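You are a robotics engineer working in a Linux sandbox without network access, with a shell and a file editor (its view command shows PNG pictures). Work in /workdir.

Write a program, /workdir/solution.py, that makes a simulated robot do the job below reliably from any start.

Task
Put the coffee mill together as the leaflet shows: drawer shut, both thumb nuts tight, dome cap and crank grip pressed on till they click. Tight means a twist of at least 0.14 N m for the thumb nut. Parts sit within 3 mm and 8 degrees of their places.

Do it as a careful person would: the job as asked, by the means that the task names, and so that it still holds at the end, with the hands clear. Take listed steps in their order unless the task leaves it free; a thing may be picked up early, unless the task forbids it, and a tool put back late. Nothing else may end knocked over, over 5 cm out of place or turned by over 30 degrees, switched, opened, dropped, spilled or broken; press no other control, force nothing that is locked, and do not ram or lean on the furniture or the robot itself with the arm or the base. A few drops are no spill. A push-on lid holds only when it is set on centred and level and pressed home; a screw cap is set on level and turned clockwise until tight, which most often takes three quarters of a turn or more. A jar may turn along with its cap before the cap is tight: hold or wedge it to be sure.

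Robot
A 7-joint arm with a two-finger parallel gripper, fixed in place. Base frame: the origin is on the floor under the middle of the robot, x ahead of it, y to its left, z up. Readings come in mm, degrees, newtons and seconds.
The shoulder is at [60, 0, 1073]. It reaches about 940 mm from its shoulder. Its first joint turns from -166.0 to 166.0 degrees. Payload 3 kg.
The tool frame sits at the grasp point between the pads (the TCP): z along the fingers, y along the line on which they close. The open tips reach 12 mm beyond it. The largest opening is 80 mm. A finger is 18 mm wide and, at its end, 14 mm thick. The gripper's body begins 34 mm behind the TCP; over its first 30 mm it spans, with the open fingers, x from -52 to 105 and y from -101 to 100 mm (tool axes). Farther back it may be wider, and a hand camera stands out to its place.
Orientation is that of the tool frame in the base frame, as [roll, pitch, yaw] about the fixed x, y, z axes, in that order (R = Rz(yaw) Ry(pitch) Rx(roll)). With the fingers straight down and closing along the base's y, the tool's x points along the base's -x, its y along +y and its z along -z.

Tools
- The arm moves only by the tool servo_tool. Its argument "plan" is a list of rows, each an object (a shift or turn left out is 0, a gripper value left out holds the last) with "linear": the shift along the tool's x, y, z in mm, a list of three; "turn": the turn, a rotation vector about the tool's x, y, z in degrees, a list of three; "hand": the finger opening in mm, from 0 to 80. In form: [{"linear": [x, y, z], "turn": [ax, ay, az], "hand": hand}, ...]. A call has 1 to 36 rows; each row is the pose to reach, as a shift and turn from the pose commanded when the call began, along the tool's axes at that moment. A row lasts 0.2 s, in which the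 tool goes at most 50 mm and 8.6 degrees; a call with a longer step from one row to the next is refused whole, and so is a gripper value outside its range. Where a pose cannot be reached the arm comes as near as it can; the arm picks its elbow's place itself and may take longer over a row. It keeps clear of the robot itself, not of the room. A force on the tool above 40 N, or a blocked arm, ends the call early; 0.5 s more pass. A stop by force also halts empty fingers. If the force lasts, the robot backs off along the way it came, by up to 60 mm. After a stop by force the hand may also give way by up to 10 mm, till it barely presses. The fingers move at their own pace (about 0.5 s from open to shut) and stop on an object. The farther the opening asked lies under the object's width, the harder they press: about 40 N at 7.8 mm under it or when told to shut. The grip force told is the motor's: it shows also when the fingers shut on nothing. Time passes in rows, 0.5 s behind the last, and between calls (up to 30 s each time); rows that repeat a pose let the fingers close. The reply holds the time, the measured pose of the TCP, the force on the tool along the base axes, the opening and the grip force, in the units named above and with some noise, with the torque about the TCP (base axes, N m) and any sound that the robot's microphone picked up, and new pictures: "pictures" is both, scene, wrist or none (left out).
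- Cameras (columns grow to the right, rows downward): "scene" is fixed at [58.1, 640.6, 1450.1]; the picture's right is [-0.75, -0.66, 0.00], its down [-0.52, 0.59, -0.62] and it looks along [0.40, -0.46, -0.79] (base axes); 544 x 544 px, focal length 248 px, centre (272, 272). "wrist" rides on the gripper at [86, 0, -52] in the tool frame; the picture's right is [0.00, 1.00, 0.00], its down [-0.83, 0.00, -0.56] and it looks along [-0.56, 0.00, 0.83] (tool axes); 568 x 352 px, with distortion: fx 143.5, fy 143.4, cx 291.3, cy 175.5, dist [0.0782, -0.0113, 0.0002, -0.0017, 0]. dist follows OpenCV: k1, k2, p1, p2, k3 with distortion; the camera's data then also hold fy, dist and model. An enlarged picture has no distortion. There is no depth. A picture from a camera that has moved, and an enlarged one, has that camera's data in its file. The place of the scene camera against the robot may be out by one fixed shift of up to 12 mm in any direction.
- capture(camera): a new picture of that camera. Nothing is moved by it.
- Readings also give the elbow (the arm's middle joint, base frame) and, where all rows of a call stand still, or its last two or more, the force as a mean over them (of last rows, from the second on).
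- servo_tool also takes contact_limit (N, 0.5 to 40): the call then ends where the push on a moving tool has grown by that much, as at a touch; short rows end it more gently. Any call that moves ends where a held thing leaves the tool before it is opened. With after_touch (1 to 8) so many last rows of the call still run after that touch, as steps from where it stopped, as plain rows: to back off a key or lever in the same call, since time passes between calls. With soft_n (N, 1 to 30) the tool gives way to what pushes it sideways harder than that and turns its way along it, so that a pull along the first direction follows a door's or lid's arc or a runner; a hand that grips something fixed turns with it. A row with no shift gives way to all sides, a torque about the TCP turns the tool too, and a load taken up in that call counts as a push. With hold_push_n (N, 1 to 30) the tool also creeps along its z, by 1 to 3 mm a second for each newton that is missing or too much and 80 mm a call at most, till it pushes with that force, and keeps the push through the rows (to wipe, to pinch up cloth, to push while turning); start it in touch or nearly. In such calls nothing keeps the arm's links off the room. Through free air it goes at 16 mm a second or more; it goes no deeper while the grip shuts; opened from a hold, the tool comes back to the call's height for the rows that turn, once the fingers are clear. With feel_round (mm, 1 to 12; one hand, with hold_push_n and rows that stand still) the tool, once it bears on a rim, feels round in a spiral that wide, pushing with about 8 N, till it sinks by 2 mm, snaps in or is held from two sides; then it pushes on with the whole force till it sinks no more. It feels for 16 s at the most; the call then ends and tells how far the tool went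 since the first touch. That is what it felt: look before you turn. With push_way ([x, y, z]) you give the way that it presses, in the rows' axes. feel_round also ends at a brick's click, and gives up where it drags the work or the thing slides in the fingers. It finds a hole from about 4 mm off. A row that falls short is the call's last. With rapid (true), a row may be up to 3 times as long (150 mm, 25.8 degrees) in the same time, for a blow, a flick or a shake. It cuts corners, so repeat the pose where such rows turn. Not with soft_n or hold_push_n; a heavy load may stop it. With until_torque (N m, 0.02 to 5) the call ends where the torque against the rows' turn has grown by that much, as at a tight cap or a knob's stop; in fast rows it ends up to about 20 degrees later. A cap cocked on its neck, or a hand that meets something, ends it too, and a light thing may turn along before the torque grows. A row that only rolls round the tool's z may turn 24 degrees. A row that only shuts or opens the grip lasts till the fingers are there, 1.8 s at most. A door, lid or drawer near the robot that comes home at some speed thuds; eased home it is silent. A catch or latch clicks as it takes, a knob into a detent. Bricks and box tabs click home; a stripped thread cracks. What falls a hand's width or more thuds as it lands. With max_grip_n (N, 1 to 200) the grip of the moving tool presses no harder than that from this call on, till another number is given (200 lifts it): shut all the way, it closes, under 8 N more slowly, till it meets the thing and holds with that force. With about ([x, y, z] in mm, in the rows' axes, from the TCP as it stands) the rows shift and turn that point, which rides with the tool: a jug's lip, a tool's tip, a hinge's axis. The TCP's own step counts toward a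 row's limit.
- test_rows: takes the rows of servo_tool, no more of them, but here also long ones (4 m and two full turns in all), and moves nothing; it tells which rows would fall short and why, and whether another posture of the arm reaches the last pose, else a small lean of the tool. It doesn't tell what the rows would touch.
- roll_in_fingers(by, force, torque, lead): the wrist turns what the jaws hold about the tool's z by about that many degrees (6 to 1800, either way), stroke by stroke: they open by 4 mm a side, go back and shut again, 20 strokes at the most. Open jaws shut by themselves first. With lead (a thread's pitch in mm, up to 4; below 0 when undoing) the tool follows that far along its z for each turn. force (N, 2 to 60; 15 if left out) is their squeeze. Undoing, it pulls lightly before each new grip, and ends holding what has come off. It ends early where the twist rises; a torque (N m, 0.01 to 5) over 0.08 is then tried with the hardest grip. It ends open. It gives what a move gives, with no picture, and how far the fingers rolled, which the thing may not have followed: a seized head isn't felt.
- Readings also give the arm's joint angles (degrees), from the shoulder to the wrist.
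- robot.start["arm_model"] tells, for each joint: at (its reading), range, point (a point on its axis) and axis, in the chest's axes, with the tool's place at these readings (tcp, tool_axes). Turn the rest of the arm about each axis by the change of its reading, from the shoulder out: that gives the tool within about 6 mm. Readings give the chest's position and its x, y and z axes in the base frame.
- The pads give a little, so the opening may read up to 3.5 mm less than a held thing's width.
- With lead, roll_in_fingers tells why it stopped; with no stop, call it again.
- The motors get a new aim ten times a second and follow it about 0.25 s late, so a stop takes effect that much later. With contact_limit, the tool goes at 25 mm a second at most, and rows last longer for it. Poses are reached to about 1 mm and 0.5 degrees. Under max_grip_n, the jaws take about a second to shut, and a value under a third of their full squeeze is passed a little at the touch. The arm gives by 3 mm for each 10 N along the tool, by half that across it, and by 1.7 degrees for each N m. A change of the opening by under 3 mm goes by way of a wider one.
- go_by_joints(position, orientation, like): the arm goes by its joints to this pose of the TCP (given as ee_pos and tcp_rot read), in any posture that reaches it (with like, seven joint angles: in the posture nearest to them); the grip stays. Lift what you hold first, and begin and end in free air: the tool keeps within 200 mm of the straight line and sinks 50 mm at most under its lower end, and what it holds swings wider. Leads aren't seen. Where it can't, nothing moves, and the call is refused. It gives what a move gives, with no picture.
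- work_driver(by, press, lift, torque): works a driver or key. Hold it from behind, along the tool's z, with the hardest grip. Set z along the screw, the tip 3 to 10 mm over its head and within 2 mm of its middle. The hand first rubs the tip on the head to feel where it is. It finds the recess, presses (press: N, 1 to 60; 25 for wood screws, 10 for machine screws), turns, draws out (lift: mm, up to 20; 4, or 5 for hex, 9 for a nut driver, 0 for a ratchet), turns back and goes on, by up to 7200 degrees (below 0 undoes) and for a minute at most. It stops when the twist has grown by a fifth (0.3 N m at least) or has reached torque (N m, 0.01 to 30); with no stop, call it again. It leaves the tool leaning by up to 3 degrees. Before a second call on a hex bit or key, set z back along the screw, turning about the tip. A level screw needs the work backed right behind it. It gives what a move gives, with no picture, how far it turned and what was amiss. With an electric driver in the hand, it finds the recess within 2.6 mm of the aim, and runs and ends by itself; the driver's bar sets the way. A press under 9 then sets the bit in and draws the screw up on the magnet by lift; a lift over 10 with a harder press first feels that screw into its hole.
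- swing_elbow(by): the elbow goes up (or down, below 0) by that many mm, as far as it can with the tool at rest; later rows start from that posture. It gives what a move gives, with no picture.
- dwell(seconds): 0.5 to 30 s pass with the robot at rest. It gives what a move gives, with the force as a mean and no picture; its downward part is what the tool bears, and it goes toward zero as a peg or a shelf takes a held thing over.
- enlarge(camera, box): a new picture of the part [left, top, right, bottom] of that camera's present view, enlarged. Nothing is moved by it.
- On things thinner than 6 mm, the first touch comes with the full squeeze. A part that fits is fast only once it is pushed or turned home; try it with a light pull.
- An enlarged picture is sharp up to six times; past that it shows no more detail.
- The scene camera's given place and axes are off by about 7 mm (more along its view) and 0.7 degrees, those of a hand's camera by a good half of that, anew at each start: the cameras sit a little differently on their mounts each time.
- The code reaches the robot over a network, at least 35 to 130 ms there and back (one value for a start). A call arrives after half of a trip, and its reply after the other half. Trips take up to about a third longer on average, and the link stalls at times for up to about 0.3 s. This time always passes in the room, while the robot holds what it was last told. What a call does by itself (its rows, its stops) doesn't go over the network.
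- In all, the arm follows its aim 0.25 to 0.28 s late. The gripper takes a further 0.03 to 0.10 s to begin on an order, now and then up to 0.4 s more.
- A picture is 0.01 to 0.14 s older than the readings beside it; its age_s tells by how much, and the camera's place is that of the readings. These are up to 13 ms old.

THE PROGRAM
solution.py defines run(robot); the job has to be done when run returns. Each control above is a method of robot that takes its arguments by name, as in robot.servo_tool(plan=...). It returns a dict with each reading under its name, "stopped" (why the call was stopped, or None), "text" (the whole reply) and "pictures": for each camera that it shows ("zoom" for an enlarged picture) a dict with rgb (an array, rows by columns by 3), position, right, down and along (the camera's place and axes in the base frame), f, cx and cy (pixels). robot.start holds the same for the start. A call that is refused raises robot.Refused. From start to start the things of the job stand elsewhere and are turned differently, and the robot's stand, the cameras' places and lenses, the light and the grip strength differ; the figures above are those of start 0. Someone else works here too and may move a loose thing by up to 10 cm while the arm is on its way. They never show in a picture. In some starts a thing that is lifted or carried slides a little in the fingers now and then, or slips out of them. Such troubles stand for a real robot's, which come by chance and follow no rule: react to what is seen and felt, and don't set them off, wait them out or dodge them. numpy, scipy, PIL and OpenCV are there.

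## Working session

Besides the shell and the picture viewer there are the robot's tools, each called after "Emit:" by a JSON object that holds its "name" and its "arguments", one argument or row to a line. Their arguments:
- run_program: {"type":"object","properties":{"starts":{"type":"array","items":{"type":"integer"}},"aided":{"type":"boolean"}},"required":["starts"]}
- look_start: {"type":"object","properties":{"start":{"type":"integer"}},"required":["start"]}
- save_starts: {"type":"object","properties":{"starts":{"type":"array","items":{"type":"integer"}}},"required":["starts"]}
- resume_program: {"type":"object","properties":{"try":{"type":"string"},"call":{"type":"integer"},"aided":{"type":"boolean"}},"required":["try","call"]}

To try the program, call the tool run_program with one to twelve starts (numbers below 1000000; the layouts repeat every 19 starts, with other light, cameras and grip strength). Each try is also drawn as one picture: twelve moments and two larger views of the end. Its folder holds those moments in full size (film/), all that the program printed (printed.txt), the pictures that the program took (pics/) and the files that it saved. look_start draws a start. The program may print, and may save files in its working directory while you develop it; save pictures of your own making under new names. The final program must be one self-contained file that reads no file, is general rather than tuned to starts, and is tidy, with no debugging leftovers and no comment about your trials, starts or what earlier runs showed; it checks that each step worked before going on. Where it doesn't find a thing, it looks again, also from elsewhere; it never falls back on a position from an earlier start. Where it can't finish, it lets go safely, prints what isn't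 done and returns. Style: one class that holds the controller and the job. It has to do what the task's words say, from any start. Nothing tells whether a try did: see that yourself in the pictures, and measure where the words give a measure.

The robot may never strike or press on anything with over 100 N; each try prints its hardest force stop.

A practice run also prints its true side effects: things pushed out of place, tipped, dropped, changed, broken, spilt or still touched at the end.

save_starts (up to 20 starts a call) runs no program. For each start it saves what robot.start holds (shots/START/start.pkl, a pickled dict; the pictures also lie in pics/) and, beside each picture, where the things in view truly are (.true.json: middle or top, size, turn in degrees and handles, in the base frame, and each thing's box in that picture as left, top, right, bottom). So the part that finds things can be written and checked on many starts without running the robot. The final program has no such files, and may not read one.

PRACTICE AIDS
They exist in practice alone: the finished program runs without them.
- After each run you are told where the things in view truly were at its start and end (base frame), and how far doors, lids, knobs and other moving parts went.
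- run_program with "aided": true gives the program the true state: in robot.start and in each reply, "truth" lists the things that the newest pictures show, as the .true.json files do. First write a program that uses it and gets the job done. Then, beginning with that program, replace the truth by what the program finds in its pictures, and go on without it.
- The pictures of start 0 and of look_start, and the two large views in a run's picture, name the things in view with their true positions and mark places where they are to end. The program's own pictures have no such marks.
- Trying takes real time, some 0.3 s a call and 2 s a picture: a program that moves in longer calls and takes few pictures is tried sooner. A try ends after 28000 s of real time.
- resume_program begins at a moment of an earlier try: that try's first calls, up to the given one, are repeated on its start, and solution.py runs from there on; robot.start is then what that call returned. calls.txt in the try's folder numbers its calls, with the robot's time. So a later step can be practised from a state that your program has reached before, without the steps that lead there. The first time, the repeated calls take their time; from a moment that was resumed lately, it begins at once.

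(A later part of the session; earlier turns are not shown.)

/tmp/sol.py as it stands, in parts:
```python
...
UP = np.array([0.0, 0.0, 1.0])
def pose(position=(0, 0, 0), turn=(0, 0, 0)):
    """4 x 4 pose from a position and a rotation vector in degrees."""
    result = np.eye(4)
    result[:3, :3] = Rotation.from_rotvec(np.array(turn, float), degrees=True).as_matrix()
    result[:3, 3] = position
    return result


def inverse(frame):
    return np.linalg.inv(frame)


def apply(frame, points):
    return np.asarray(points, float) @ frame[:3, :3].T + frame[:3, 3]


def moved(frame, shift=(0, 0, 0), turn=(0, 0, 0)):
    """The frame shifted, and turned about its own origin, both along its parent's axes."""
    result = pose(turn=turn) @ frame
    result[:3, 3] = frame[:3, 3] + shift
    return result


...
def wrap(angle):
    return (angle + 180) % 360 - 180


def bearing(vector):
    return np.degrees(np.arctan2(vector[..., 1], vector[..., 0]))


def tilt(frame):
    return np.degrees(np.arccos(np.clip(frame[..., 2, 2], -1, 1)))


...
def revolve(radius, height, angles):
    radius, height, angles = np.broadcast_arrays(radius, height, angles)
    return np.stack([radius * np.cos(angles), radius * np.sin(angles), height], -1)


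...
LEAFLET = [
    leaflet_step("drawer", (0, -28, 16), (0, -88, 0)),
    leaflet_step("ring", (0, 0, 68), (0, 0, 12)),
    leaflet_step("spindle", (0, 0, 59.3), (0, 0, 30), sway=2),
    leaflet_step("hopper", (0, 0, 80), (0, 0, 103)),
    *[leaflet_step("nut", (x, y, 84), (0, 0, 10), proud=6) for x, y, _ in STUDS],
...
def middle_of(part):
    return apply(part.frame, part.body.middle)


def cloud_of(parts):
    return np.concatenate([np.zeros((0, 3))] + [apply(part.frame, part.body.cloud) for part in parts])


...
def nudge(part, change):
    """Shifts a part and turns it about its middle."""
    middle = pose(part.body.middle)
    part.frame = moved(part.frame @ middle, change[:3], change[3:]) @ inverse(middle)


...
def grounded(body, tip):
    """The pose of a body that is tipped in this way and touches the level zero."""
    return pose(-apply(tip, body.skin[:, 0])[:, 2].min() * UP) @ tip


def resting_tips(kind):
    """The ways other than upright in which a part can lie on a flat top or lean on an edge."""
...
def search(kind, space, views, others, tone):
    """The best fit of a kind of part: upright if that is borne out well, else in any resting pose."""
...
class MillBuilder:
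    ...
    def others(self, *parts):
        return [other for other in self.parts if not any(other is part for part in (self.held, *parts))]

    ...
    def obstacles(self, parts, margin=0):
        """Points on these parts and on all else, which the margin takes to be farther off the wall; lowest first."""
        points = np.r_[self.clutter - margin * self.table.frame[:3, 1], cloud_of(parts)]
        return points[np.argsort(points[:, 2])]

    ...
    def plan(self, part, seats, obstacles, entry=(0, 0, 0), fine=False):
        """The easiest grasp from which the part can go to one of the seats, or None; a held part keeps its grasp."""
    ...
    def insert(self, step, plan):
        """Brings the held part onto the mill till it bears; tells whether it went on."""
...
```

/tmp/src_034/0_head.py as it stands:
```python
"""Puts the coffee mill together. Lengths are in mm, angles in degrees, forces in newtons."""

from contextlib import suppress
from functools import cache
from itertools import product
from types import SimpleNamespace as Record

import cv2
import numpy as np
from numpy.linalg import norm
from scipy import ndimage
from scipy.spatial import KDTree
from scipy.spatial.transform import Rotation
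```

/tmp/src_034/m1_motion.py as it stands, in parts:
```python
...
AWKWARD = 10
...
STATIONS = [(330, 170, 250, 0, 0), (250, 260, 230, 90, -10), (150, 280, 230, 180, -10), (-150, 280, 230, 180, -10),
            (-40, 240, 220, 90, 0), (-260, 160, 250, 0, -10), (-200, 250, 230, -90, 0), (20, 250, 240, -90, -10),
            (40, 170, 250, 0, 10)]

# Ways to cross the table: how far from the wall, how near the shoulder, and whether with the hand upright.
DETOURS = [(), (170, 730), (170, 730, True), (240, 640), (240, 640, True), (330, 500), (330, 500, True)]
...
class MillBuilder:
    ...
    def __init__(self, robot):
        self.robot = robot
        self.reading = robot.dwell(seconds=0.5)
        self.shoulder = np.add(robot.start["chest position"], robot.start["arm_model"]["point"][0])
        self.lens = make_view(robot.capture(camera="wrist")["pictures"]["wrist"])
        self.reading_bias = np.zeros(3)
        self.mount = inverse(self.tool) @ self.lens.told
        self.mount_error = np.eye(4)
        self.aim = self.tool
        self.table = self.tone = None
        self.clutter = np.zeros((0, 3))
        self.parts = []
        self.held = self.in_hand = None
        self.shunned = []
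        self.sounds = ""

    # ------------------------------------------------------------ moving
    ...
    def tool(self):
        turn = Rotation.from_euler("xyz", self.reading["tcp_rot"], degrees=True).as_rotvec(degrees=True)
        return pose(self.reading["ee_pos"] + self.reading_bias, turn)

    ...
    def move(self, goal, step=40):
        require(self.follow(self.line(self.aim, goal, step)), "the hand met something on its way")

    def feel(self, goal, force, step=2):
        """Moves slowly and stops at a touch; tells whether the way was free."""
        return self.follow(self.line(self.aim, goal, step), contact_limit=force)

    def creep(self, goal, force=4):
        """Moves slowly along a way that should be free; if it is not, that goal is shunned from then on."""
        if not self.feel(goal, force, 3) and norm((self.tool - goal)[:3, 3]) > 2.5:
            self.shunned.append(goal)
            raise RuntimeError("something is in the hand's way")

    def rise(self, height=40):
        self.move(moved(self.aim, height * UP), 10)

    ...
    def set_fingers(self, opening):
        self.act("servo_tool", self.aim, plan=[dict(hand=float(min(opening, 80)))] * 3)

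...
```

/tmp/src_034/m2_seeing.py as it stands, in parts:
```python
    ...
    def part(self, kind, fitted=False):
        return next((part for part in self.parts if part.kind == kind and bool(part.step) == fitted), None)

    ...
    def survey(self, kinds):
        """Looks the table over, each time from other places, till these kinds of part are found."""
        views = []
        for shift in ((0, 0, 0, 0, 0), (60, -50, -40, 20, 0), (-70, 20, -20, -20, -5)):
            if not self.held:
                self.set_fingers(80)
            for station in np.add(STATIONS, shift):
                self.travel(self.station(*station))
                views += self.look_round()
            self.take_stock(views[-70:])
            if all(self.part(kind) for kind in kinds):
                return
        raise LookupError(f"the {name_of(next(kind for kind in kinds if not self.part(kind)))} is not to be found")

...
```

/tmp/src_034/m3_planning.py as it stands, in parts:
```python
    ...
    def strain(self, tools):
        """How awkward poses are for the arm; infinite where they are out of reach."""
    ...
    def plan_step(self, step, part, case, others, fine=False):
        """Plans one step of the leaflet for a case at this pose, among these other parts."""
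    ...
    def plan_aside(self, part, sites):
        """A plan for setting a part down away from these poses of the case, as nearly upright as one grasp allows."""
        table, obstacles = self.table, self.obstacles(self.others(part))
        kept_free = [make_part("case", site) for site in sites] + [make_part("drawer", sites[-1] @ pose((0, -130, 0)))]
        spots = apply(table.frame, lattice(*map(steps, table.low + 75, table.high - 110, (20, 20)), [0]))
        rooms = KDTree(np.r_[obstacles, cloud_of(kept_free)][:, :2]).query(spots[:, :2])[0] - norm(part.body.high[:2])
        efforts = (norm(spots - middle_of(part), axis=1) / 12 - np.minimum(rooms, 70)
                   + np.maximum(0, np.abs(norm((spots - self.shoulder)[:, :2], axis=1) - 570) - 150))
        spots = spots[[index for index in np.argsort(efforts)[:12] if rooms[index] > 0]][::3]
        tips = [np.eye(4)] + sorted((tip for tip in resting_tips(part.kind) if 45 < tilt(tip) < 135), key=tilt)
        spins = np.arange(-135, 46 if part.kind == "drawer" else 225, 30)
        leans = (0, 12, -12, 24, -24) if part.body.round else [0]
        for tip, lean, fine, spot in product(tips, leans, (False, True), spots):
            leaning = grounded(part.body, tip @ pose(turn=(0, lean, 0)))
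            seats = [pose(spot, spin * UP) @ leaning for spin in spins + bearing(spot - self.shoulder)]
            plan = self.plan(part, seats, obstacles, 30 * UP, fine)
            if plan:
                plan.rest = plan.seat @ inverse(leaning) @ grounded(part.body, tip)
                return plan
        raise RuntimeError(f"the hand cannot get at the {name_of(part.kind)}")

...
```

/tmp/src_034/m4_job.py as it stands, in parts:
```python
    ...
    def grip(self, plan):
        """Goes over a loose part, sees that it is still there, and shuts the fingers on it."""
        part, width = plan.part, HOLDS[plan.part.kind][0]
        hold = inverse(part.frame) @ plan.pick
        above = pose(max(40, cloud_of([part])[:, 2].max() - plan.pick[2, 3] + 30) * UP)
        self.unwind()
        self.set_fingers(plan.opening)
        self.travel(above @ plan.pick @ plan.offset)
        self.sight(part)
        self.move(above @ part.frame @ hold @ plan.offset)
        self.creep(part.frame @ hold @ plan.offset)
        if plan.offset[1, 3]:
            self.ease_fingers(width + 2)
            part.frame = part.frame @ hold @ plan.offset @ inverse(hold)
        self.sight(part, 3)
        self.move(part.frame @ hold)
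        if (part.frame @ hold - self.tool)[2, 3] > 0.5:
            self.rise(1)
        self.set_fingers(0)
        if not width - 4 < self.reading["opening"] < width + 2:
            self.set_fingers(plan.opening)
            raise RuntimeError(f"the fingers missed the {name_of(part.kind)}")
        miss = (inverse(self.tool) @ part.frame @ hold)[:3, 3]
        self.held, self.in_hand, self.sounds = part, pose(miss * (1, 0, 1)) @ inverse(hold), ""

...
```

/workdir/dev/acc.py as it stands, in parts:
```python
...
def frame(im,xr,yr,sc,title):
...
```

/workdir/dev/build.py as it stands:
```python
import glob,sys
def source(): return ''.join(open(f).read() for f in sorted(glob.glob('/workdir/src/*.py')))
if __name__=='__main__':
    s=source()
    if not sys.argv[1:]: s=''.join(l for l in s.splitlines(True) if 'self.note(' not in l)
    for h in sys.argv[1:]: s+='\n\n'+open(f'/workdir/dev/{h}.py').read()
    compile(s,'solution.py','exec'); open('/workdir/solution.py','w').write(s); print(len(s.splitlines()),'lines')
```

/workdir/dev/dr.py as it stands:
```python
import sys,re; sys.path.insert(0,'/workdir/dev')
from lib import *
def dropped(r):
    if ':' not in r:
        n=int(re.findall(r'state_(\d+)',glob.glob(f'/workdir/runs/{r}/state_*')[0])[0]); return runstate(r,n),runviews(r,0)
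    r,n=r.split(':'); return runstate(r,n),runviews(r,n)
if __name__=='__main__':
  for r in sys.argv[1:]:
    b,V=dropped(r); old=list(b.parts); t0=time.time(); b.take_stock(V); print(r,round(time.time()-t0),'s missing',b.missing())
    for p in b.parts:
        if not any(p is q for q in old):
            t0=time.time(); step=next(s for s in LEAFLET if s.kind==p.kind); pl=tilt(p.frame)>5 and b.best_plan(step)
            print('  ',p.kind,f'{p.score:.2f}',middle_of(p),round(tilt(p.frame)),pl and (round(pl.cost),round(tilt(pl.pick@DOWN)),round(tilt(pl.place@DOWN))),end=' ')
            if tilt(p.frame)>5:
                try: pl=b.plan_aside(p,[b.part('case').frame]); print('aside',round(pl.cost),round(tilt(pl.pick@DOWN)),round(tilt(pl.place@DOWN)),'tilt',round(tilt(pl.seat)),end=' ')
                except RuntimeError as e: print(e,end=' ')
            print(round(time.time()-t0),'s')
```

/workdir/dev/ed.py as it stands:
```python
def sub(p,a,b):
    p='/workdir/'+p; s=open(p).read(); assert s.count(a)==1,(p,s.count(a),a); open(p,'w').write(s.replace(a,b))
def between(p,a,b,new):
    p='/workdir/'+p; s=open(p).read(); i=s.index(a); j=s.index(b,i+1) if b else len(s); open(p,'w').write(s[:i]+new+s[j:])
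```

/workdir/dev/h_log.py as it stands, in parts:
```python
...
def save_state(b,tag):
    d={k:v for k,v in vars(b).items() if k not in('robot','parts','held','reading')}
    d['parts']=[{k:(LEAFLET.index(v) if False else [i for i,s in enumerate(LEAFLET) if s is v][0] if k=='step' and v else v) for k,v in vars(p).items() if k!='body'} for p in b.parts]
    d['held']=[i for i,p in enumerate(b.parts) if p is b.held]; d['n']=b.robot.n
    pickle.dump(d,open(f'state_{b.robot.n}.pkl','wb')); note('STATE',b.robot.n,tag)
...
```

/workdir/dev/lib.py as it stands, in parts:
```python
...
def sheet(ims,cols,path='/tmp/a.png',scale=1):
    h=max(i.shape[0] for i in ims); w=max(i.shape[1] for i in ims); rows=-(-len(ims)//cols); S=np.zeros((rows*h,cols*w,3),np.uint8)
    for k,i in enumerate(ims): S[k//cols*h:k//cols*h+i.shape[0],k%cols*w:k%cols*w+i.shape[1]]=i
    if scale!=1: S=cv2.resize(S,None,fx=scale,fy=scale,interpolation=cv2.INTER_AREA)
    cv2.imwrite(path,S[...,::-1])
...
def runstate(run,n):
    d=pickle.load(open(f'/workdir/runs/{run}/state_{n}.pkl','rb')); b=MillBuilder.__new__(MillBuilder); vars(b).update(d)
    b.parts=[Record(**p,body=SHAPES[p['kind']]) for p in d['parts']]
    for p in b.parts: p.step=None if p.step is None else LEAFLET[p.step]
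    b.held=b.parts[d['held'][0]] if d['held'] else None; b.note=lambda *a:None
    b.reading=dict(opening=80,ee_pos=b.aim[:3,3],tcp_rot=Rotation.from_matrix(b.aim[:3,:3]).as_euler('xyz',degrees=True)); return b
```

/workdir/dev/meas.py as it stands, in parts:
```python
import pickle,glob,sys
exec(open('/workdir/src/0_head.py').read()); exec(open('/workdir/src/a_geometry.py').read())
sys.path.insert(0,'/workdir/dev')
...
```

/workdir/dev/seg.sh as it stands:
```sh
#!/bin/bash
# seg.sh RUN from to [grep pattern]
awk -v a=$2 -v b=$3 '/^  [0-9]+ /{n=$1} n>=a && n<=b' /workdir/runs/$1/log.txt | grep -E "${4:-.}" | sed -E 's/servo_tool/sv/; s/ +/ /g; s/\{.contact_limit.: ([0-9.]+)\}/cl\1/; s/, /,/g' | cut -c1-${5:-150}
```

```bash
cd /workdir && export OMP_NUM_THREADS=1 OPENBLAS_NUM_THREADS=1; grep -h -B4 "tool pa" runs/034_start2/log.txt runs/029_start18/log.txt | cut -c1-150; cat > /tmp/t.py <<'E'
import sys; sys.path.insert(0,'/workdir/dev')
from dr import *
for r,n,k in [('034_start2',1079,'sleeve'),('034_start4',336,'spindle'),('034_start4',336,'nut'),('034_start1',179,'grip')]:
    b=runstate(r,n); p=[q for q in b.parts if q.kind==k and tilt(q.frame)>45][0]; f=p.frame; m=middle_of(p); ob=b.obstacles(b.others(p)); br=bearing(m-b.shoulder)
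    print(k,'r',round(norm((m-b.shoulder)[:2])),'axis',round(wrap(bearing(f[:3,2])-br)))
    for rad in (480,560,640):
      out=[]; spot=b.shoulder+revolve(rad,0,np.radians(br)); spot[2]=b.table.frame[2,3]
      for a in range(-180,180,30):
        p.frame=moved(f,(spot-m)*(1,1,0)); nudge(p,np.r_[0,0,0,0,0,a+br-bearing(f[:3,2])]); res='-'
        for lean in (0,12,-12,24,-24):
            pl=b.plan(p,[pose(spot,(s+br)*UP)@grounded(p.body,pose(turn=(0,lean,0))) for s in range(-135,225,30)],ob[:1],30*UP,False)
            if pl: res=f'{pl.cost:.0f}/{lean}'; break
        out.append(f'{a}:{res}')
      print('  ',rad,*out,flush=True)
E
python3 /tmp/t.py
```

```text
  1100 servo_tool 2  1446.70 [217.6, 479.9, 793.6] F [0.2, -0.2, 0.1] M 0.01 o 31.70 q 67 24 4 136 12 19 -85  
  1101 servo_tool 15 {'contact_limit': 4} 1450.30 [218.2, 479.7, 754.6] F [-0.5, -0.2, -0.2] M 0.02 o 31.70 q 66 30 5 134 12 15 -86  
   track 1102 sleeve 1 True 0.77 [-0.31  0.05  0.02] [-0.   -0.   -0.07]
  1103 servo_tool 2  1451.40 [218.3, 479.7, 753.8] F [-0.4, -0.3, -0.4] M -0.03 o 31.70 q 66 30 5 134 12 15 -86  
  1104 servo_tool 3  1452.30 [219.0, 479.3, 755.9] F [-1.3, -1.7, 4.5] M -0.01 o 16.70 q 66 30 6 135 12 14 -86 row 1: the force on the tool passed its
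--
  1074 servo_tool 2  1283.30 [294.1, 658.2, 793.7] F [0.0, 0.4, -0.2] M -0.03 o 47.80 q 61 48 11 89 -12 44 41  
  1075 servo_tool 15 {'contact_limit': 4} 1286.90 [294.7, 657.1, 752.3] F [0.3, -0.4, 0.6] M 0.01 o 47.80 q 62 53 10 88 -13 41 41  
   track 1076 wheel 1 True 0.79 [ 0.42 -0.04  0.1 ] [ 0. -0. -0.]
  1077 servo_tool 2  1288.20 [294.6, 658.6, 752.5] F [-0.1, -1.7, 2.3] M 0.05 o 47.50 q 62 53 10 87 -13 41 41  
  1078 servo_tool 3  1289.40 [294.3, 658.6, 752.6] F [-1.1, 0.4, 0.3] M 0.01 o 45.90 q 62 53 10 87 -13 41 41 row 1: the force on the tool passed its l
sleeve r 503 axis 75
   480 -180:33/-12 -150:25/-12 -120:18/-12 -90:11/-12 -60:11/-12 -30:11/-12 0:11/-12 30:11/-12 60:10/-12 90:10/-12 120:20/-12 150:29/-12
   560 -180:30/-12 -150:21/-12 -120:15/-12 -90:11/-12 -60:11/-12 -30:11/-12 0:11/-12 30:11/-12 60:10/-12 90:10/-12 120:18/-12 150:27/-12
   640 -180:20/-12 -150:18/-12 -120:13/-12 -90:11/-12 -60:11/-12 -30:12/-12 0:15/-12 30:9/-24 60:11/-12 90:10/-12 120:15/-12 150:24/-12
spindle r 502 axis 94
   480 -180:33/0 -150:19/-12 -120:14/-12 -90:14/0 -60:13/0 -30:12/0 0:12/0 30:12/0 60:12/0 90:12/0 120:21/0 150:29/0
   560 -180:30/0 -150:17/-12 -120:12/-12 -90:14/0 -60:13/0 -30:12/0 0:12/0 30:12/0 60:12/0 90:12/0 120:19/0 150:27/0
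   640 -180:27/0 -150:14/-12 -120:9/-12 -90:14/0 -60:13/0 -30:16/0 0:9/-12 30:15/0 60:12/0 90:12/0 120:16/0 150:24/0
nut r 600 axis -134
   480 -180:21/-12 -150:19/-12 -120:15/-12 -90:9/-12 -60:9/-12 -30:9/-12 0:9/-12 30:9/-12 60:9/-12 90:9/-12 120:18/-12 150:28/-12
   560 -180:18/-12 -150:17/-12 -120:12/-12 -90:9/-12 -60:9/-12 -30:9/-12 0:10/-12 30:9/-12 60:9/-12 90:9/-12 120:16/-12 150:25/-12
   640 -180:16/-12 -150:14/-12 -120:10/-12 -90:9/-12 -60:9/-12 -30:9/-12 0:10/-12 30:9/-24 60:10/-12 90:9/-12 120:13/-12 150:16/-12
grip r 538 axis 80
   480 -180:20/0 -150:15/0 -120:8/0 -90:8/0 -60:8/0 -30:9/0 0:9/0 30:9/0 60:9/0 90:9/0 120:17/0 150:26/0
   560 -180:18/0 -150:13/0 -120:8/0 -90:8/0 -60:8/0 -30:9/0 0:9/0 30:9/0 60:9/0 90:9/0 120:10/0 150:23/0
   640 -180:16/0 -150:11/0 -120:9/0 -90:8/0 -60:8/0 -30:9/0 0:9/0 30:8/-12 60:9/0 90:9/0 120:10/0 150:13/0
```

```bash
cd /workdir && export OMP_NUM_THREADS=1 OPENBLAS_NUM_THREADS=1; cat > dev/top.py <<'E'
import sys; sys.path.insert(0,'/workdir/dev')
from lib import *
def top(b,extra=()):
    im=np.full((330,720,3),255,np.uint8); T=inverse(b.table.frame)
    def px(p): q=apply(T,p); return np.c_[(q[:,0]+650)/2,320-(q[:,1]-b.table.low[1]+60)/2].astype(int)
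    c=px(apply(b.table.frame,[[*b.table.low,0],[*b.table.high,0]])); cv2.rectangle(im,tuple(map(int,c[0])),tuple(map(int,c[1])),(200,230,200),-1)
    for u in px(b.clutter): cv2.circle(im,tuple(map(int,u)),2,(120,120,120),-1)
    for p in list(b.parts)+list(extra):
        for u in px(cloud_of([p])): cv2.circle(im,tuple(map(int,u)),1,(0,0,255) if any(p is e for e in extra) else (255,0,0) if tilt(p.frame)>45 else (150,90,0),-1)
    return im
if __name__=='__main__': sheet([top(runstate(*a.split(':'))) for a in sys.argv[1:]],2)
E
python3 dev/top.py 034_start2:1079 034_start4:336 034_start12:939 034_start1:179
```

```text
(no output)
```

View /tmp/a.png

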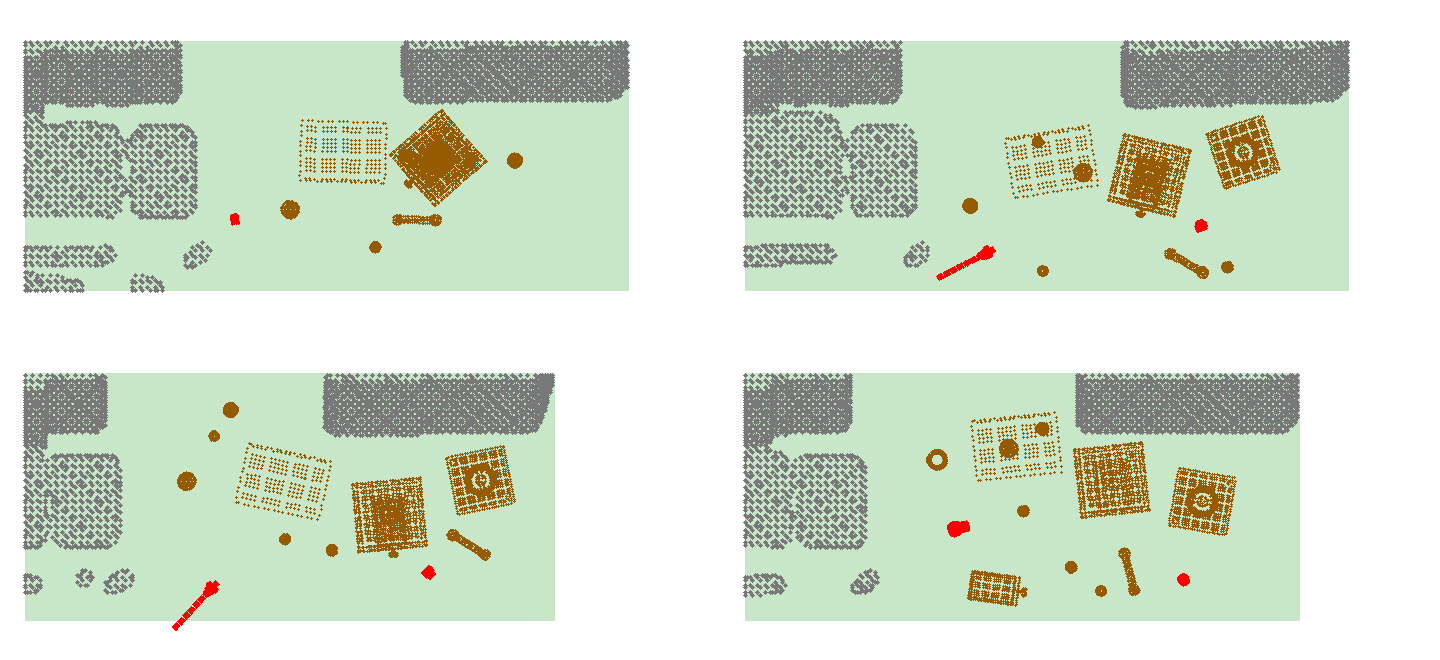

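```bash
cd /workdir && export OMP_NUM_THREADS=1 OPENBLAS_NUM_THREADS=1; dev/seg.sh 034_start12 315 336 'hold|short|track.* spindle|TOUCH|HEARD' 125;  dev/seg.sh 034_start4 590 740 'hold|short|track.* spindle|TOUCH|HEARD' 125; dev/seg.sh 034_start4 990 1013 'hold|short|track.* nut|TOUCH|HEARD' 125; grep -h "inspect crank" runs/034_start{1,2,15}/log.txt
```

```text
 track 317 spindle 1 True 0.57 [ 0.29 0.67 -1.81] [-0.15 -0.6 1.26]
 319 sv 15 cl4 487.10 [154.6,455.3,759.7] F [0.6,0.1,0.3] M 0.01 o 80.10 q 63 32 23 131 -67 50 -33 row 15: TOUCH; the command
 track 321 spindle 1 True 0.30 [-2.57 1.08 -2.17] [0.11 1.46 1.09]
 hold 325 spindle 0.32 [ 0.02 -0.24 0. ] [ 0.09 -0. -0.63] true-est [ 0.43 -0.66 -0.12] tilt 94 92.17
 332 sv 19 cl4 516.50 [151.7,462.5,799.9] F [0.9,-0.7,0.3] M -0.01 o 7.20 q 45 33 21 122 32 60 -146 row 16: TOUCH; the comman
 track 335 spindle 1 False 0.15 [0. 0. 0.] [0. 0. 0.]
 track 593 spindle 1 True 0.36 [-1.25 1.24 -2.84] [-0.07 -0.19 0.58]
 595 sv 15 cl4 879.80 [257.0,460.9,752.2] F [0.6,0.8,-0.3] M -0.01 o 22.20 q 63 30 3 134 -7 16 -92 row 15: TOUCH; the command
 track 664 spindle 50 True 0.34 [ 1.35 -0.86 2.86] [-0.15 0.02 -0.33]
 track 668 spindle 1 True 0.48 [0.43 1.28 1.56] [-0.92 -2.74 1.26]
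 670 sv 15 cl4 973.90 [260.7,459.7,753.3] F [-0.4,-0.2,0.1] M 0.01 o 21.50 q 64 30 2 132 21 21 62 row 15: TOUCH; the commande
 track 671 spindle 1 True 0.53 [-1. -1.35 -1.61] [ 0.77 2.84 -0.22]
 hold 675 spindle 0.48 [-0. -0.1 0.01] [-0.02 0. 0.3 ] true-est [0.79 0.45 0.15] tilt 94 93.50
 679 sv 19 cl4 988.00 [261.4,431.7,753.4] F [0.2,0.3,0.8] M -0.01 o 7.40 q 60 28 5 136 11 22 38 row 16: TOUCH; the commanded 
 track 682 spindle 1 True 0.48 [-0.28 0.81 -0.02] [ 0. -0. 0.77]
 track 687 spindle 1 True 0.49 [ 1.06 -0.78 -0.04] [-0. 0. -0.96]
 track 690 spindle 1 True 0.59 [ 0.28 0.28 -0.08] [-0. 0. 0.04]
 hold 694 spindle 0.32 [ 0.02 0.69 -0. ] [-0.02 0. 0.12] true-est [-0.13 0. -0.14] tilt 95 93.80
 hold 698 spindle 0.59 [-2.69 -0.09 2.2 ] [-0.03 -0.17 0.04] true-est [ 1.53 -0.23 -1.58] tilt 2 0.36
 hold 701 spindle 0.58 [-0. -0.07 -0. ] [ 0. -0. -0.01] true-est [ 0.64 0.08 -1.75] tilt 1 0.19
 hold 703 spindle 0.56 [ 0. -0.07 -0. ] [ 0.01 -0. -0.04] true-est [ 0.9 -0.66 -1.45] tilt 1 0.17
 706 sv 25 cl5 1031.40 [638.2,323.2,912.4] F [0.1,0.4,0.0] M 0.02 o 7.10 q 27 49 -16 74 54 96 -137 row 25: TOUCH; the command
 707 sv 4 cl5 1032.80 [638.4,323.2,912.4] F [0.3,0.5,0.1] M 0.00 o 7.10 q 27 49 -16 74 54 96 -137 row 4: TOUCH; the commanded
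short spindle 1.84 [0. 0. 0.]
 track 715 spindle 1 True 0.57 [ 0.03 0.22 -0. ] [-0.03 -0.02 0.01]
 hold 728 hopper 0.77 [-0.21 0.12 -0.08] [0.07 0.01 0.03] true-est [ 0.38 -0.33 -0.52] tilt 0 0.15
 hold 732 hopper 0.72 [-0.13 -0.02 -0.05] [-0.08 0.01 0.11] true-est [0.85 0.19 0.44] tilt 0 0.13
 hold 734 hopper 0.74 [-0.07 0.04 -0.03] [ 0.03 0. -0.12] true-est [ 0.55 0.52 -0.44] tilt 0 0.19
 739 sv 3 cl5 1109.50 [628.5,332.6,868.3] F [0.3,0.5,-2.1] M 0.00 o 57.90 q 23 51 -3 72 33 88 39 row 3: TOUCH; the commanded 
short hopper 0.35 [0. 0. 0.]
 track 993 nut 1 True 0.70 [-0.42 0.01 0.3 ] [ 1.02 -0.41 2.05]
 hold 997 nut 0.63 [0.06 0.07 0.03] [ 0.01 -0. 0.08] true-est [ 0.27 -0.11 0.53] tilt 90 90.10
 1004 sv 19 cl4 1454.90 [651.4,160.1,764.0] F [-0.5,0.1,0.7] M 0.01 o 19.30 q 6 55 -4 84 48 80 34 row 16: TOUCH; the commande
 track 1007 nut 1 True 0.81 [-0.37 0.63 0.01] [-0. 0. -0.36]
 track 1012 nut 1 False 0.01 [0. 0. 0.] [0. 0. 0.]
inspect crank 0.57 [ 0.05  0.32 -0.48] [-0.22 -0.22 13.73]
inspect crank 0.66 [ 0.53  0.2  -0.59] [-0.17  0.31 -0.25]
inspect crank 0.48 [-0.4  -0.54  0.06] [-0.13 -0.07  0.27]
inspect crank 0.58 [ 0.27 -0.08 -0.65] [ -0.04   0.13 -12.04]
inspect crank 0.60 [ 0.41 -0.5  -0.55] [-0.14 -0.    0.27]
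inspect crank 0.56 [ 0.69  0.36 -0.91] [-0.13 -0.15 -0.6 ]
inspect crank 0.57 [-0.5  -0.29 -0.73] [-0.21  0.02 12.33]
inspect crank 0.63 [-0.31 -0.01 -0.74] [-0.4   0.45 -1.87]
inspect crank 0.54 [ 0.01  0.27 -0.53] [-0.09 -0.16 -1.88]
```

```bash
cd /workdir && cat > /tmp/t.py <<'E'
import re,glob,numpy as np
for d in sorted(glob.glob('/workdir/runs/034_*')+glob.glob('/workdir/runs/029_*')):
    L=open(d+'/log.txt').read().splitlines(); D=[]; M=[]
    for i,l in enumerate(L):
        if l.startswith('stroke') and 'servo' in L[i+2]:
            p=[np.array(eval(re.search(r'\d (\[.*?\]) F',L[i+k]).group(1))) for k in (1,2)]; D.append(np.linalg.norm((p[1]-p[0])[:2]))
            m=re.search(r'hopper 1 True \S+ \[(.*?)\]',L[i+3]); M+=[np.hypot(*map(float,m.group(1).split()[:2]))] if m else []
    if D: print(d[14:],len(D),np.quantile(D,(.5,.9,1)).round(1),np.quantile(M,(.5,.9,1)).round(1))
E
python3 /tmp/t.py; grep -E "^(1136|1138) " runs/034_start5/calls.txt | cut -c1-700
```

```text
029_start16 52 [0.5 1.1 1.7] [0.2 0.6 1.3]
029_start17 124 [0.4 1.  1.7] [0.3 0.5 0.7]
029_start18 104 [0.6 1.3 2.3] [0.3 0.6 1. ]
029_start19 52 [0.6 1.  1.4] [0.3 0.5 1.1]
029_start21 62 [0.6 1.  1.4] [0.3 0.5 0.8]
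029_start22 55 [0.4 0.6 1. ] [0.2 0.5 0.8]
029_start25 69 [0.7 1.5 2.7] [0.4 1.4 1.7]
029_start27 52 [0.6 1.2 1.8] [0.2 0.5 0.8]
029_start30 64 [0.6 1.1 2.3] [0.3 0.5 1.6]
034_start1 67 [0.4 0.9 1.3] [0.2 0.4 0.7]
034_start12 52 [0.4 1.1 1.5] [0.3 0.5 1.1]
034_start14 115 [0.4 1.  1.4] [0.3 0.5 0.9]
034_start15 53 [0.6 1.2 1.5] [0.3 0.6 1. ]
034_start2 59 [0.5 0.8 1.3] [0.3 0.6 2.4]
034_start4 52 [0.6 2.  2.9] [0.4 0.8 1. ]
034_start5 130 [3.1 4.4 5.6] [3.7 4.9 5.6]
1136 1513.5 s servo_tool
1138 1516.8 s servo_tool
```

```bash
cd /workdir && sed -i "s#glob.glob('/workdir/runs/034_\*')+glob.glob('/workdir/runs/029_\*')#glob.glob('/workdir/runs/027_*')#; s#,np.quantile(M,(.5,.9,1)).round(1))#)#" /tmp/t.py && python3 /tmp/t.py; dev/seg.sh 034_start5 400 600 '.' 120 | grep -m1 -A16 "stroke 5.[0-4]"; dev/seg.sh 034_start5 967 1100 '.' 120 | grep -m1 -A16 "stroke 4.87"
```

```text
027_start10 52 [1.  1.9 2.6]
027_start13 56 [0.5 1.1 2.1]
027_start14 52 [1.2 1.8 2.6]
027_start15 52 [0.8 1.6 2.2]
027_start4 67 [0.4 1.1 1.4]
027_start5 64 [0.6 1.  1.4]
027_start9 61 [0.8 1.4 1.7]
stroke 5.25 90.47 0 0.01 13.50
 411 sv 3 644.40 [640.8,254.9,848.6] F [0.3,-0.2,0.1] M -0.01 o 30.10 q 27 32 -3 108 2 40 -47 
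 412 sv 5 646.10 [640.0,254.4,848.2] F [0.9,-0.6,-0.2] M 0.00 o 30.10 q 11 32 13 108 -11 40 -129 
 track 413 hopper 1 True 0.71 [-0.19 -0.24 0.1 ] [ 0. 0. -0.24]
 track 414 nut 1 True 0.67 [ 0.01 -0.15 0.01] [0. 0. 0.]
 415 sv 2 cl4 647.70 [639.9,254.6,848.3] F [-0.6,0.5,0.1] M -0.01 o 30.10 q 11 32 13 108 -11 40 -129 
 416 sv 3 649.20 [639.9,254.5,848.3] F [-0.3,-0.7,0.9] M -0.01 o 20.10 q 11 32 13 108 -11 40 -129 
 417 sv 5 650.90 [640.3,254.0,848.1] F [0.8,1.2,0.1] M 0.00 o 20.10 q 28 32 -4 109 4 40 -48 
stroke 5.00 90.13 0 0.00 13.60
 418 sv 3 652.30 [640.3,254.1,848.1] F [-0.4,-0.4,0.4] M 0.00 o 29.90 q 28 32 -4 109 4 40 -48 
 419 sv 5 654.00 [639.7,253.2,848.3] F [0.5,-0.7,0.0] M 0.00 o 29.90 q 12 32 12 108 -10 40 -129 
 track 420 hopper 1 True 0.74 [-0.02 -0.24 0.1 ] [ 0. 0. -0.54]
 track 421 nut 1 True 0.69 [ 0.1 -0.03 0.03] [-0. 0. 0.02]
 422 sv 2 cl4 655.70 [638.9,253.3,847.4] F [0.7,0.2,-0.2] M -0.02 o 29.90 q 12 32 12 108 -10 40 -128 
 423 sv 3 657.10 [639.0,253.4,847.5] F [0.3,1.5,0.4] M 0.02 o 19.90 q 12 32 12 108 -10 40 -128 
 424 sv 5 659.60 [639.0,252.9,847.2] F [2.3,0.2,-0.6] M -0.01 o 19.90 q 28 32 -4 109 4 39 -47 
stroke 4.75 90.29 0 -0.01 13.50
stroke 4.87 45.24 0 0.02 0.10
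 1011 sv 3 1373.60 [571.8,378.1,847.8] F [1.0,-0.8,0.5] M 0.00 o 29.50 q 50 33 -14 108 12 40 98 
 1012 sv 3 1374.80 [571.9,377.6,847.4] F [0.0,0.0,0.4] M 0.00 o 29.50 q 42 32 -6 108 5 40 57 
 track 1013 hopper 1 True 0.70 [-0.36 0.36 0.12] [-0. -0. -0.08]
 track 1014 nut 1 True 0.30 [-0.06 -0.01 0.02] [ 0. -0. 0.01]
 1015 sv 2 cl4 1376.40 [572.9,377.9,847.3] F [0.2,-0.7,-0.6] M 0.00 o 29.50 q 42 33 -6 108 5 40 57 
 1016 sv 3 1378.00 [572.9,377.0,847.3] F [-0.4,-0.2,0.6] M 0.02 o 17.30 q 42 33 -6 108 5 40 57 
 1017 sv 3 1379.20 [571.9,379.4,848.0] F [-1.5,5.7,-0.3] M 0.05 o 17.50 q 51 34 -15 107 13 41 97 
stroke 4.74 45.15 0 0.05 0.50
 1018 sv 3 1381.10 [572.0,379.6,848.1] F [-0.1,0.0,-0.3] M 0.01 o 29.50 q 51 34 -15 107 13 41 97 
 1019 sv 3 1382.30 [573.7,377.6,848.1] F [-0.9,0.2,0.1] M 0.02 o 29.50 q 43 33 -7 107 5 41 56 
 track 1020 hopper 1 True 0.72 [-0.24 0.13 0.06] [-0. -0. -0.12]
 track 1021 nut 1 True 0.33 [ 0.47 -0.07 0.02] [0. 0. 0.01]
 1022 sv 2 cl4 1384.00 [572.9,377.7,848.7] F [-0.5,0.6,0.2] M -0.01 o 29.50 q 43 32 -7 107 6 41 56 
 1023 sv 3 1385.50 [572.9,377.7,848.6] F [-0.2,-0.4,0.6] M -0.01 o 17.30 q 43 33 -7 107 6 41 56 
 1024 sv 3 1386.80 [571.3,378.9,848.3] F [-1.4,1.9,-0.4] M 0.03 o 17.30 q 50 33 -15 108 13 41 97 
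stroke 4.62 45.23 0 0.03 0.10
```

```bash
cd /workdir && export OMP_NUM_THREADS=1 OPENBLAS_NUM_THREADS=1; python3 - <<'E'
import sys; sys.path.insert(0,'dev')
from ed import *
sub('src/m3_planning.py','''as nearly upright as one grasp allows."""
''','''as nearly upright as one grasp allows.

        What has to stay on its side gets a quarter turn, so that the hand can come at it another way."""
''')
between('src/m3_planning.py','        tips = [np.eye(4)] + sorted(','        spins = np.arange(-135','''        tips = [np.eye(4)]
        if tilt(part.frame) > 30:
            tips += sorted((tip for tip in resting_tips(part.kind) if 78 < tilt(tip) < 135), key=tilt)
        if part.kind == "spindle":
            tips.reverse()
''')
sub('src/m3_planning.py','''            plan = self.plan(part, seats, obstacles, 30 * UP, fine)
''','''            if tilt(tip) and abs(tilt(tip) - tilt(part.frame)) < 30:
                seats = [seat for seat in seats if 50 < wrap(bearing(seat[:3, 2]) - bearing(part.frame[:3, 2])) < 130]
            plan = self.plan(part, seats, obstacles, 30 * UP, fine)
''')
sub('src/m1_motion.py','''if it is not, that goal is shunned from then on."""
        if not self.feel(goal, force, 3) and norm((self.tool - goal)[:3, 3]) > 2.5:
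            self.shunned.append(goal)
            raise RuntimeError("something is in the hand's way")
''','''a goal that it cannot come near is shunned from then on."""
        if not self.feel(goal, force, 3) and norm((self.tool - goal)[:3, 3]) > 4:
            self.shunned.append(goal)
            raise RuntimeError("something is in the hand's way")
''')
sub('src/m4_job.py','''        self.creep(part.frame @ hold @ plan.offset)
''','''        self.creep(part.frame @ hold @ plan.offset)
        floor = self.tool[2, 3] + 1.2 if self.reading["stopped"] else 0
''')
sub('src/m4_job.py','''        self.move(part.frame @ hold)
        if (part.frame @ hold - self.tool)[2, 3] > 0.5:
            self.rise(1)
''','''        goal = part.frame @ hold
        goal[2, 3] = max(goal[2, 3], floor, self.tool[2, 3] - 1)
        self.move(goal)
        for _ in range(2):
            if (goal - self.tool)[2, 3] > 0.5 or self.reading["ft_force"][2] > 1.8:
                self.rise(1)
''')
sub('src/m2_seeing.py','''        for shift in ((0, 0, 0, 0, 0), (60, -50, -40, 20, 0), (-70, 20, -20, -20, -5)):
            if not self.held:
                self.set_fingers(80)
            for station in np.add(STATIONS, shift):
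''','''        for _ in STATION_SHIFTS:
            if not self.held:
                self.set_fingers(80)
            for station in np.add(STATIONS, next(self.station_shifts)):
''')
sub('src/m1_motion.py','''(40, 170, 250, 0, 10)]
''','''(40, 170, 250, 0, 10)]
STATION_SHIFTS = [(0, 0, 0, 0, 0), (60, -50, -40, 20, 0), (-70, 20, -20, -20, -5)]
''')
sub('src/m1_motion.py','''        self.shunned = []
''','''        self.shunned = []
        self.station_shifts = cycle(STATION_SHIFTS)
''')
sub('src/0_head.py','import product','import cycle, product')
E
cat > /tmp/t.py <<'E'
import sys; sys.path.insert(0,'/workdir/dev')
from dr import *
for r,n,k in [('034_start2',1079,'sleeve'),('034_start4',336,'spindle'),('034_start4',336,'nut'),('034_start1',179,'grip'),('034_start9',173,'grip'),('034_start1',179,'cap')]:
    b=runstate(r,n); p=[q for q in b.parts if q.kind==k and tilt(q.frame)>45][0]; step=next(s for s in LEAFLET if s.kind==k); t0=time.time(); print(k,round(tilt(p.frame)),end=': ')
    for turn in range(6):
        pl=b.plan_step(step,p,b.part('case').frame,b.others(p))
        if pl and not(turn==0 and b.strain(pl.place)>AWKWARD): print('ON',round(pl.cost),end=' '); break
        pl=b.plan_aside(p,[b.part('case').frame]); p.frame=pl.rest; print(round(pl.cost),round(tilt(pl.seat)),middle_of(p).round(),end=' -> ')
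    print(round(time.time()-t0),'s')
E
python3 /tmp/t.py; python3 - <<'E'
import re,glob,numpy as np
for d in sorted(glob.glob('/workdir/runs/034_*')):
    z=[eval(m.group(1))[2] for l in open(d+'/log.txt') if (m:=re.search(r'F (\[.*?\]) M \S+ o (79|80)',l))]; print(np.quantile(z,(.01,.5,.99)).round(1),end='')
E
```

```text
sleeve 90: 12 90 [290. 512. 750.] -> 5 90 [298. 509. 750.] -> 14 12 [296. 514. 746.] -> ON 5 13 s
spindle 93: 4 94 [268. 400. 748.] -> ON 28 0 s
nut 90: 15 12 [707. 104. 749.] -> ON 1 1 s
grip 79: ON 9 0 s
grip 164: 11 92 [163. 600. 753.] -> 6 80 [192. 586. 753.] -> ON 14 44 s
cap 164: 23 90 [495. 127. 750.] -> 15 24 [499. 119. 749.] -> ON 2 5 s
[-1.4  0.   0.8][-1.1  0.   1. ][-1.   0.   1.2][-0.6  0.1  1.1][-1.1  0.1  1.3][-1.1  0.1  1.1][-1.   0.1  1. ][-1.1  0.   1.2]
```

```bash
cd /workdir; python3 dev/build.py h_log h_a; sed -i "s/if k not in('robot','parts','held','reading')/if k not in('robot','parts','held','reading','station_shifts')/" dev/h_log.py; python3 dev/build.py h_log h_a
```

```text
1911 lines
1911 lines
```

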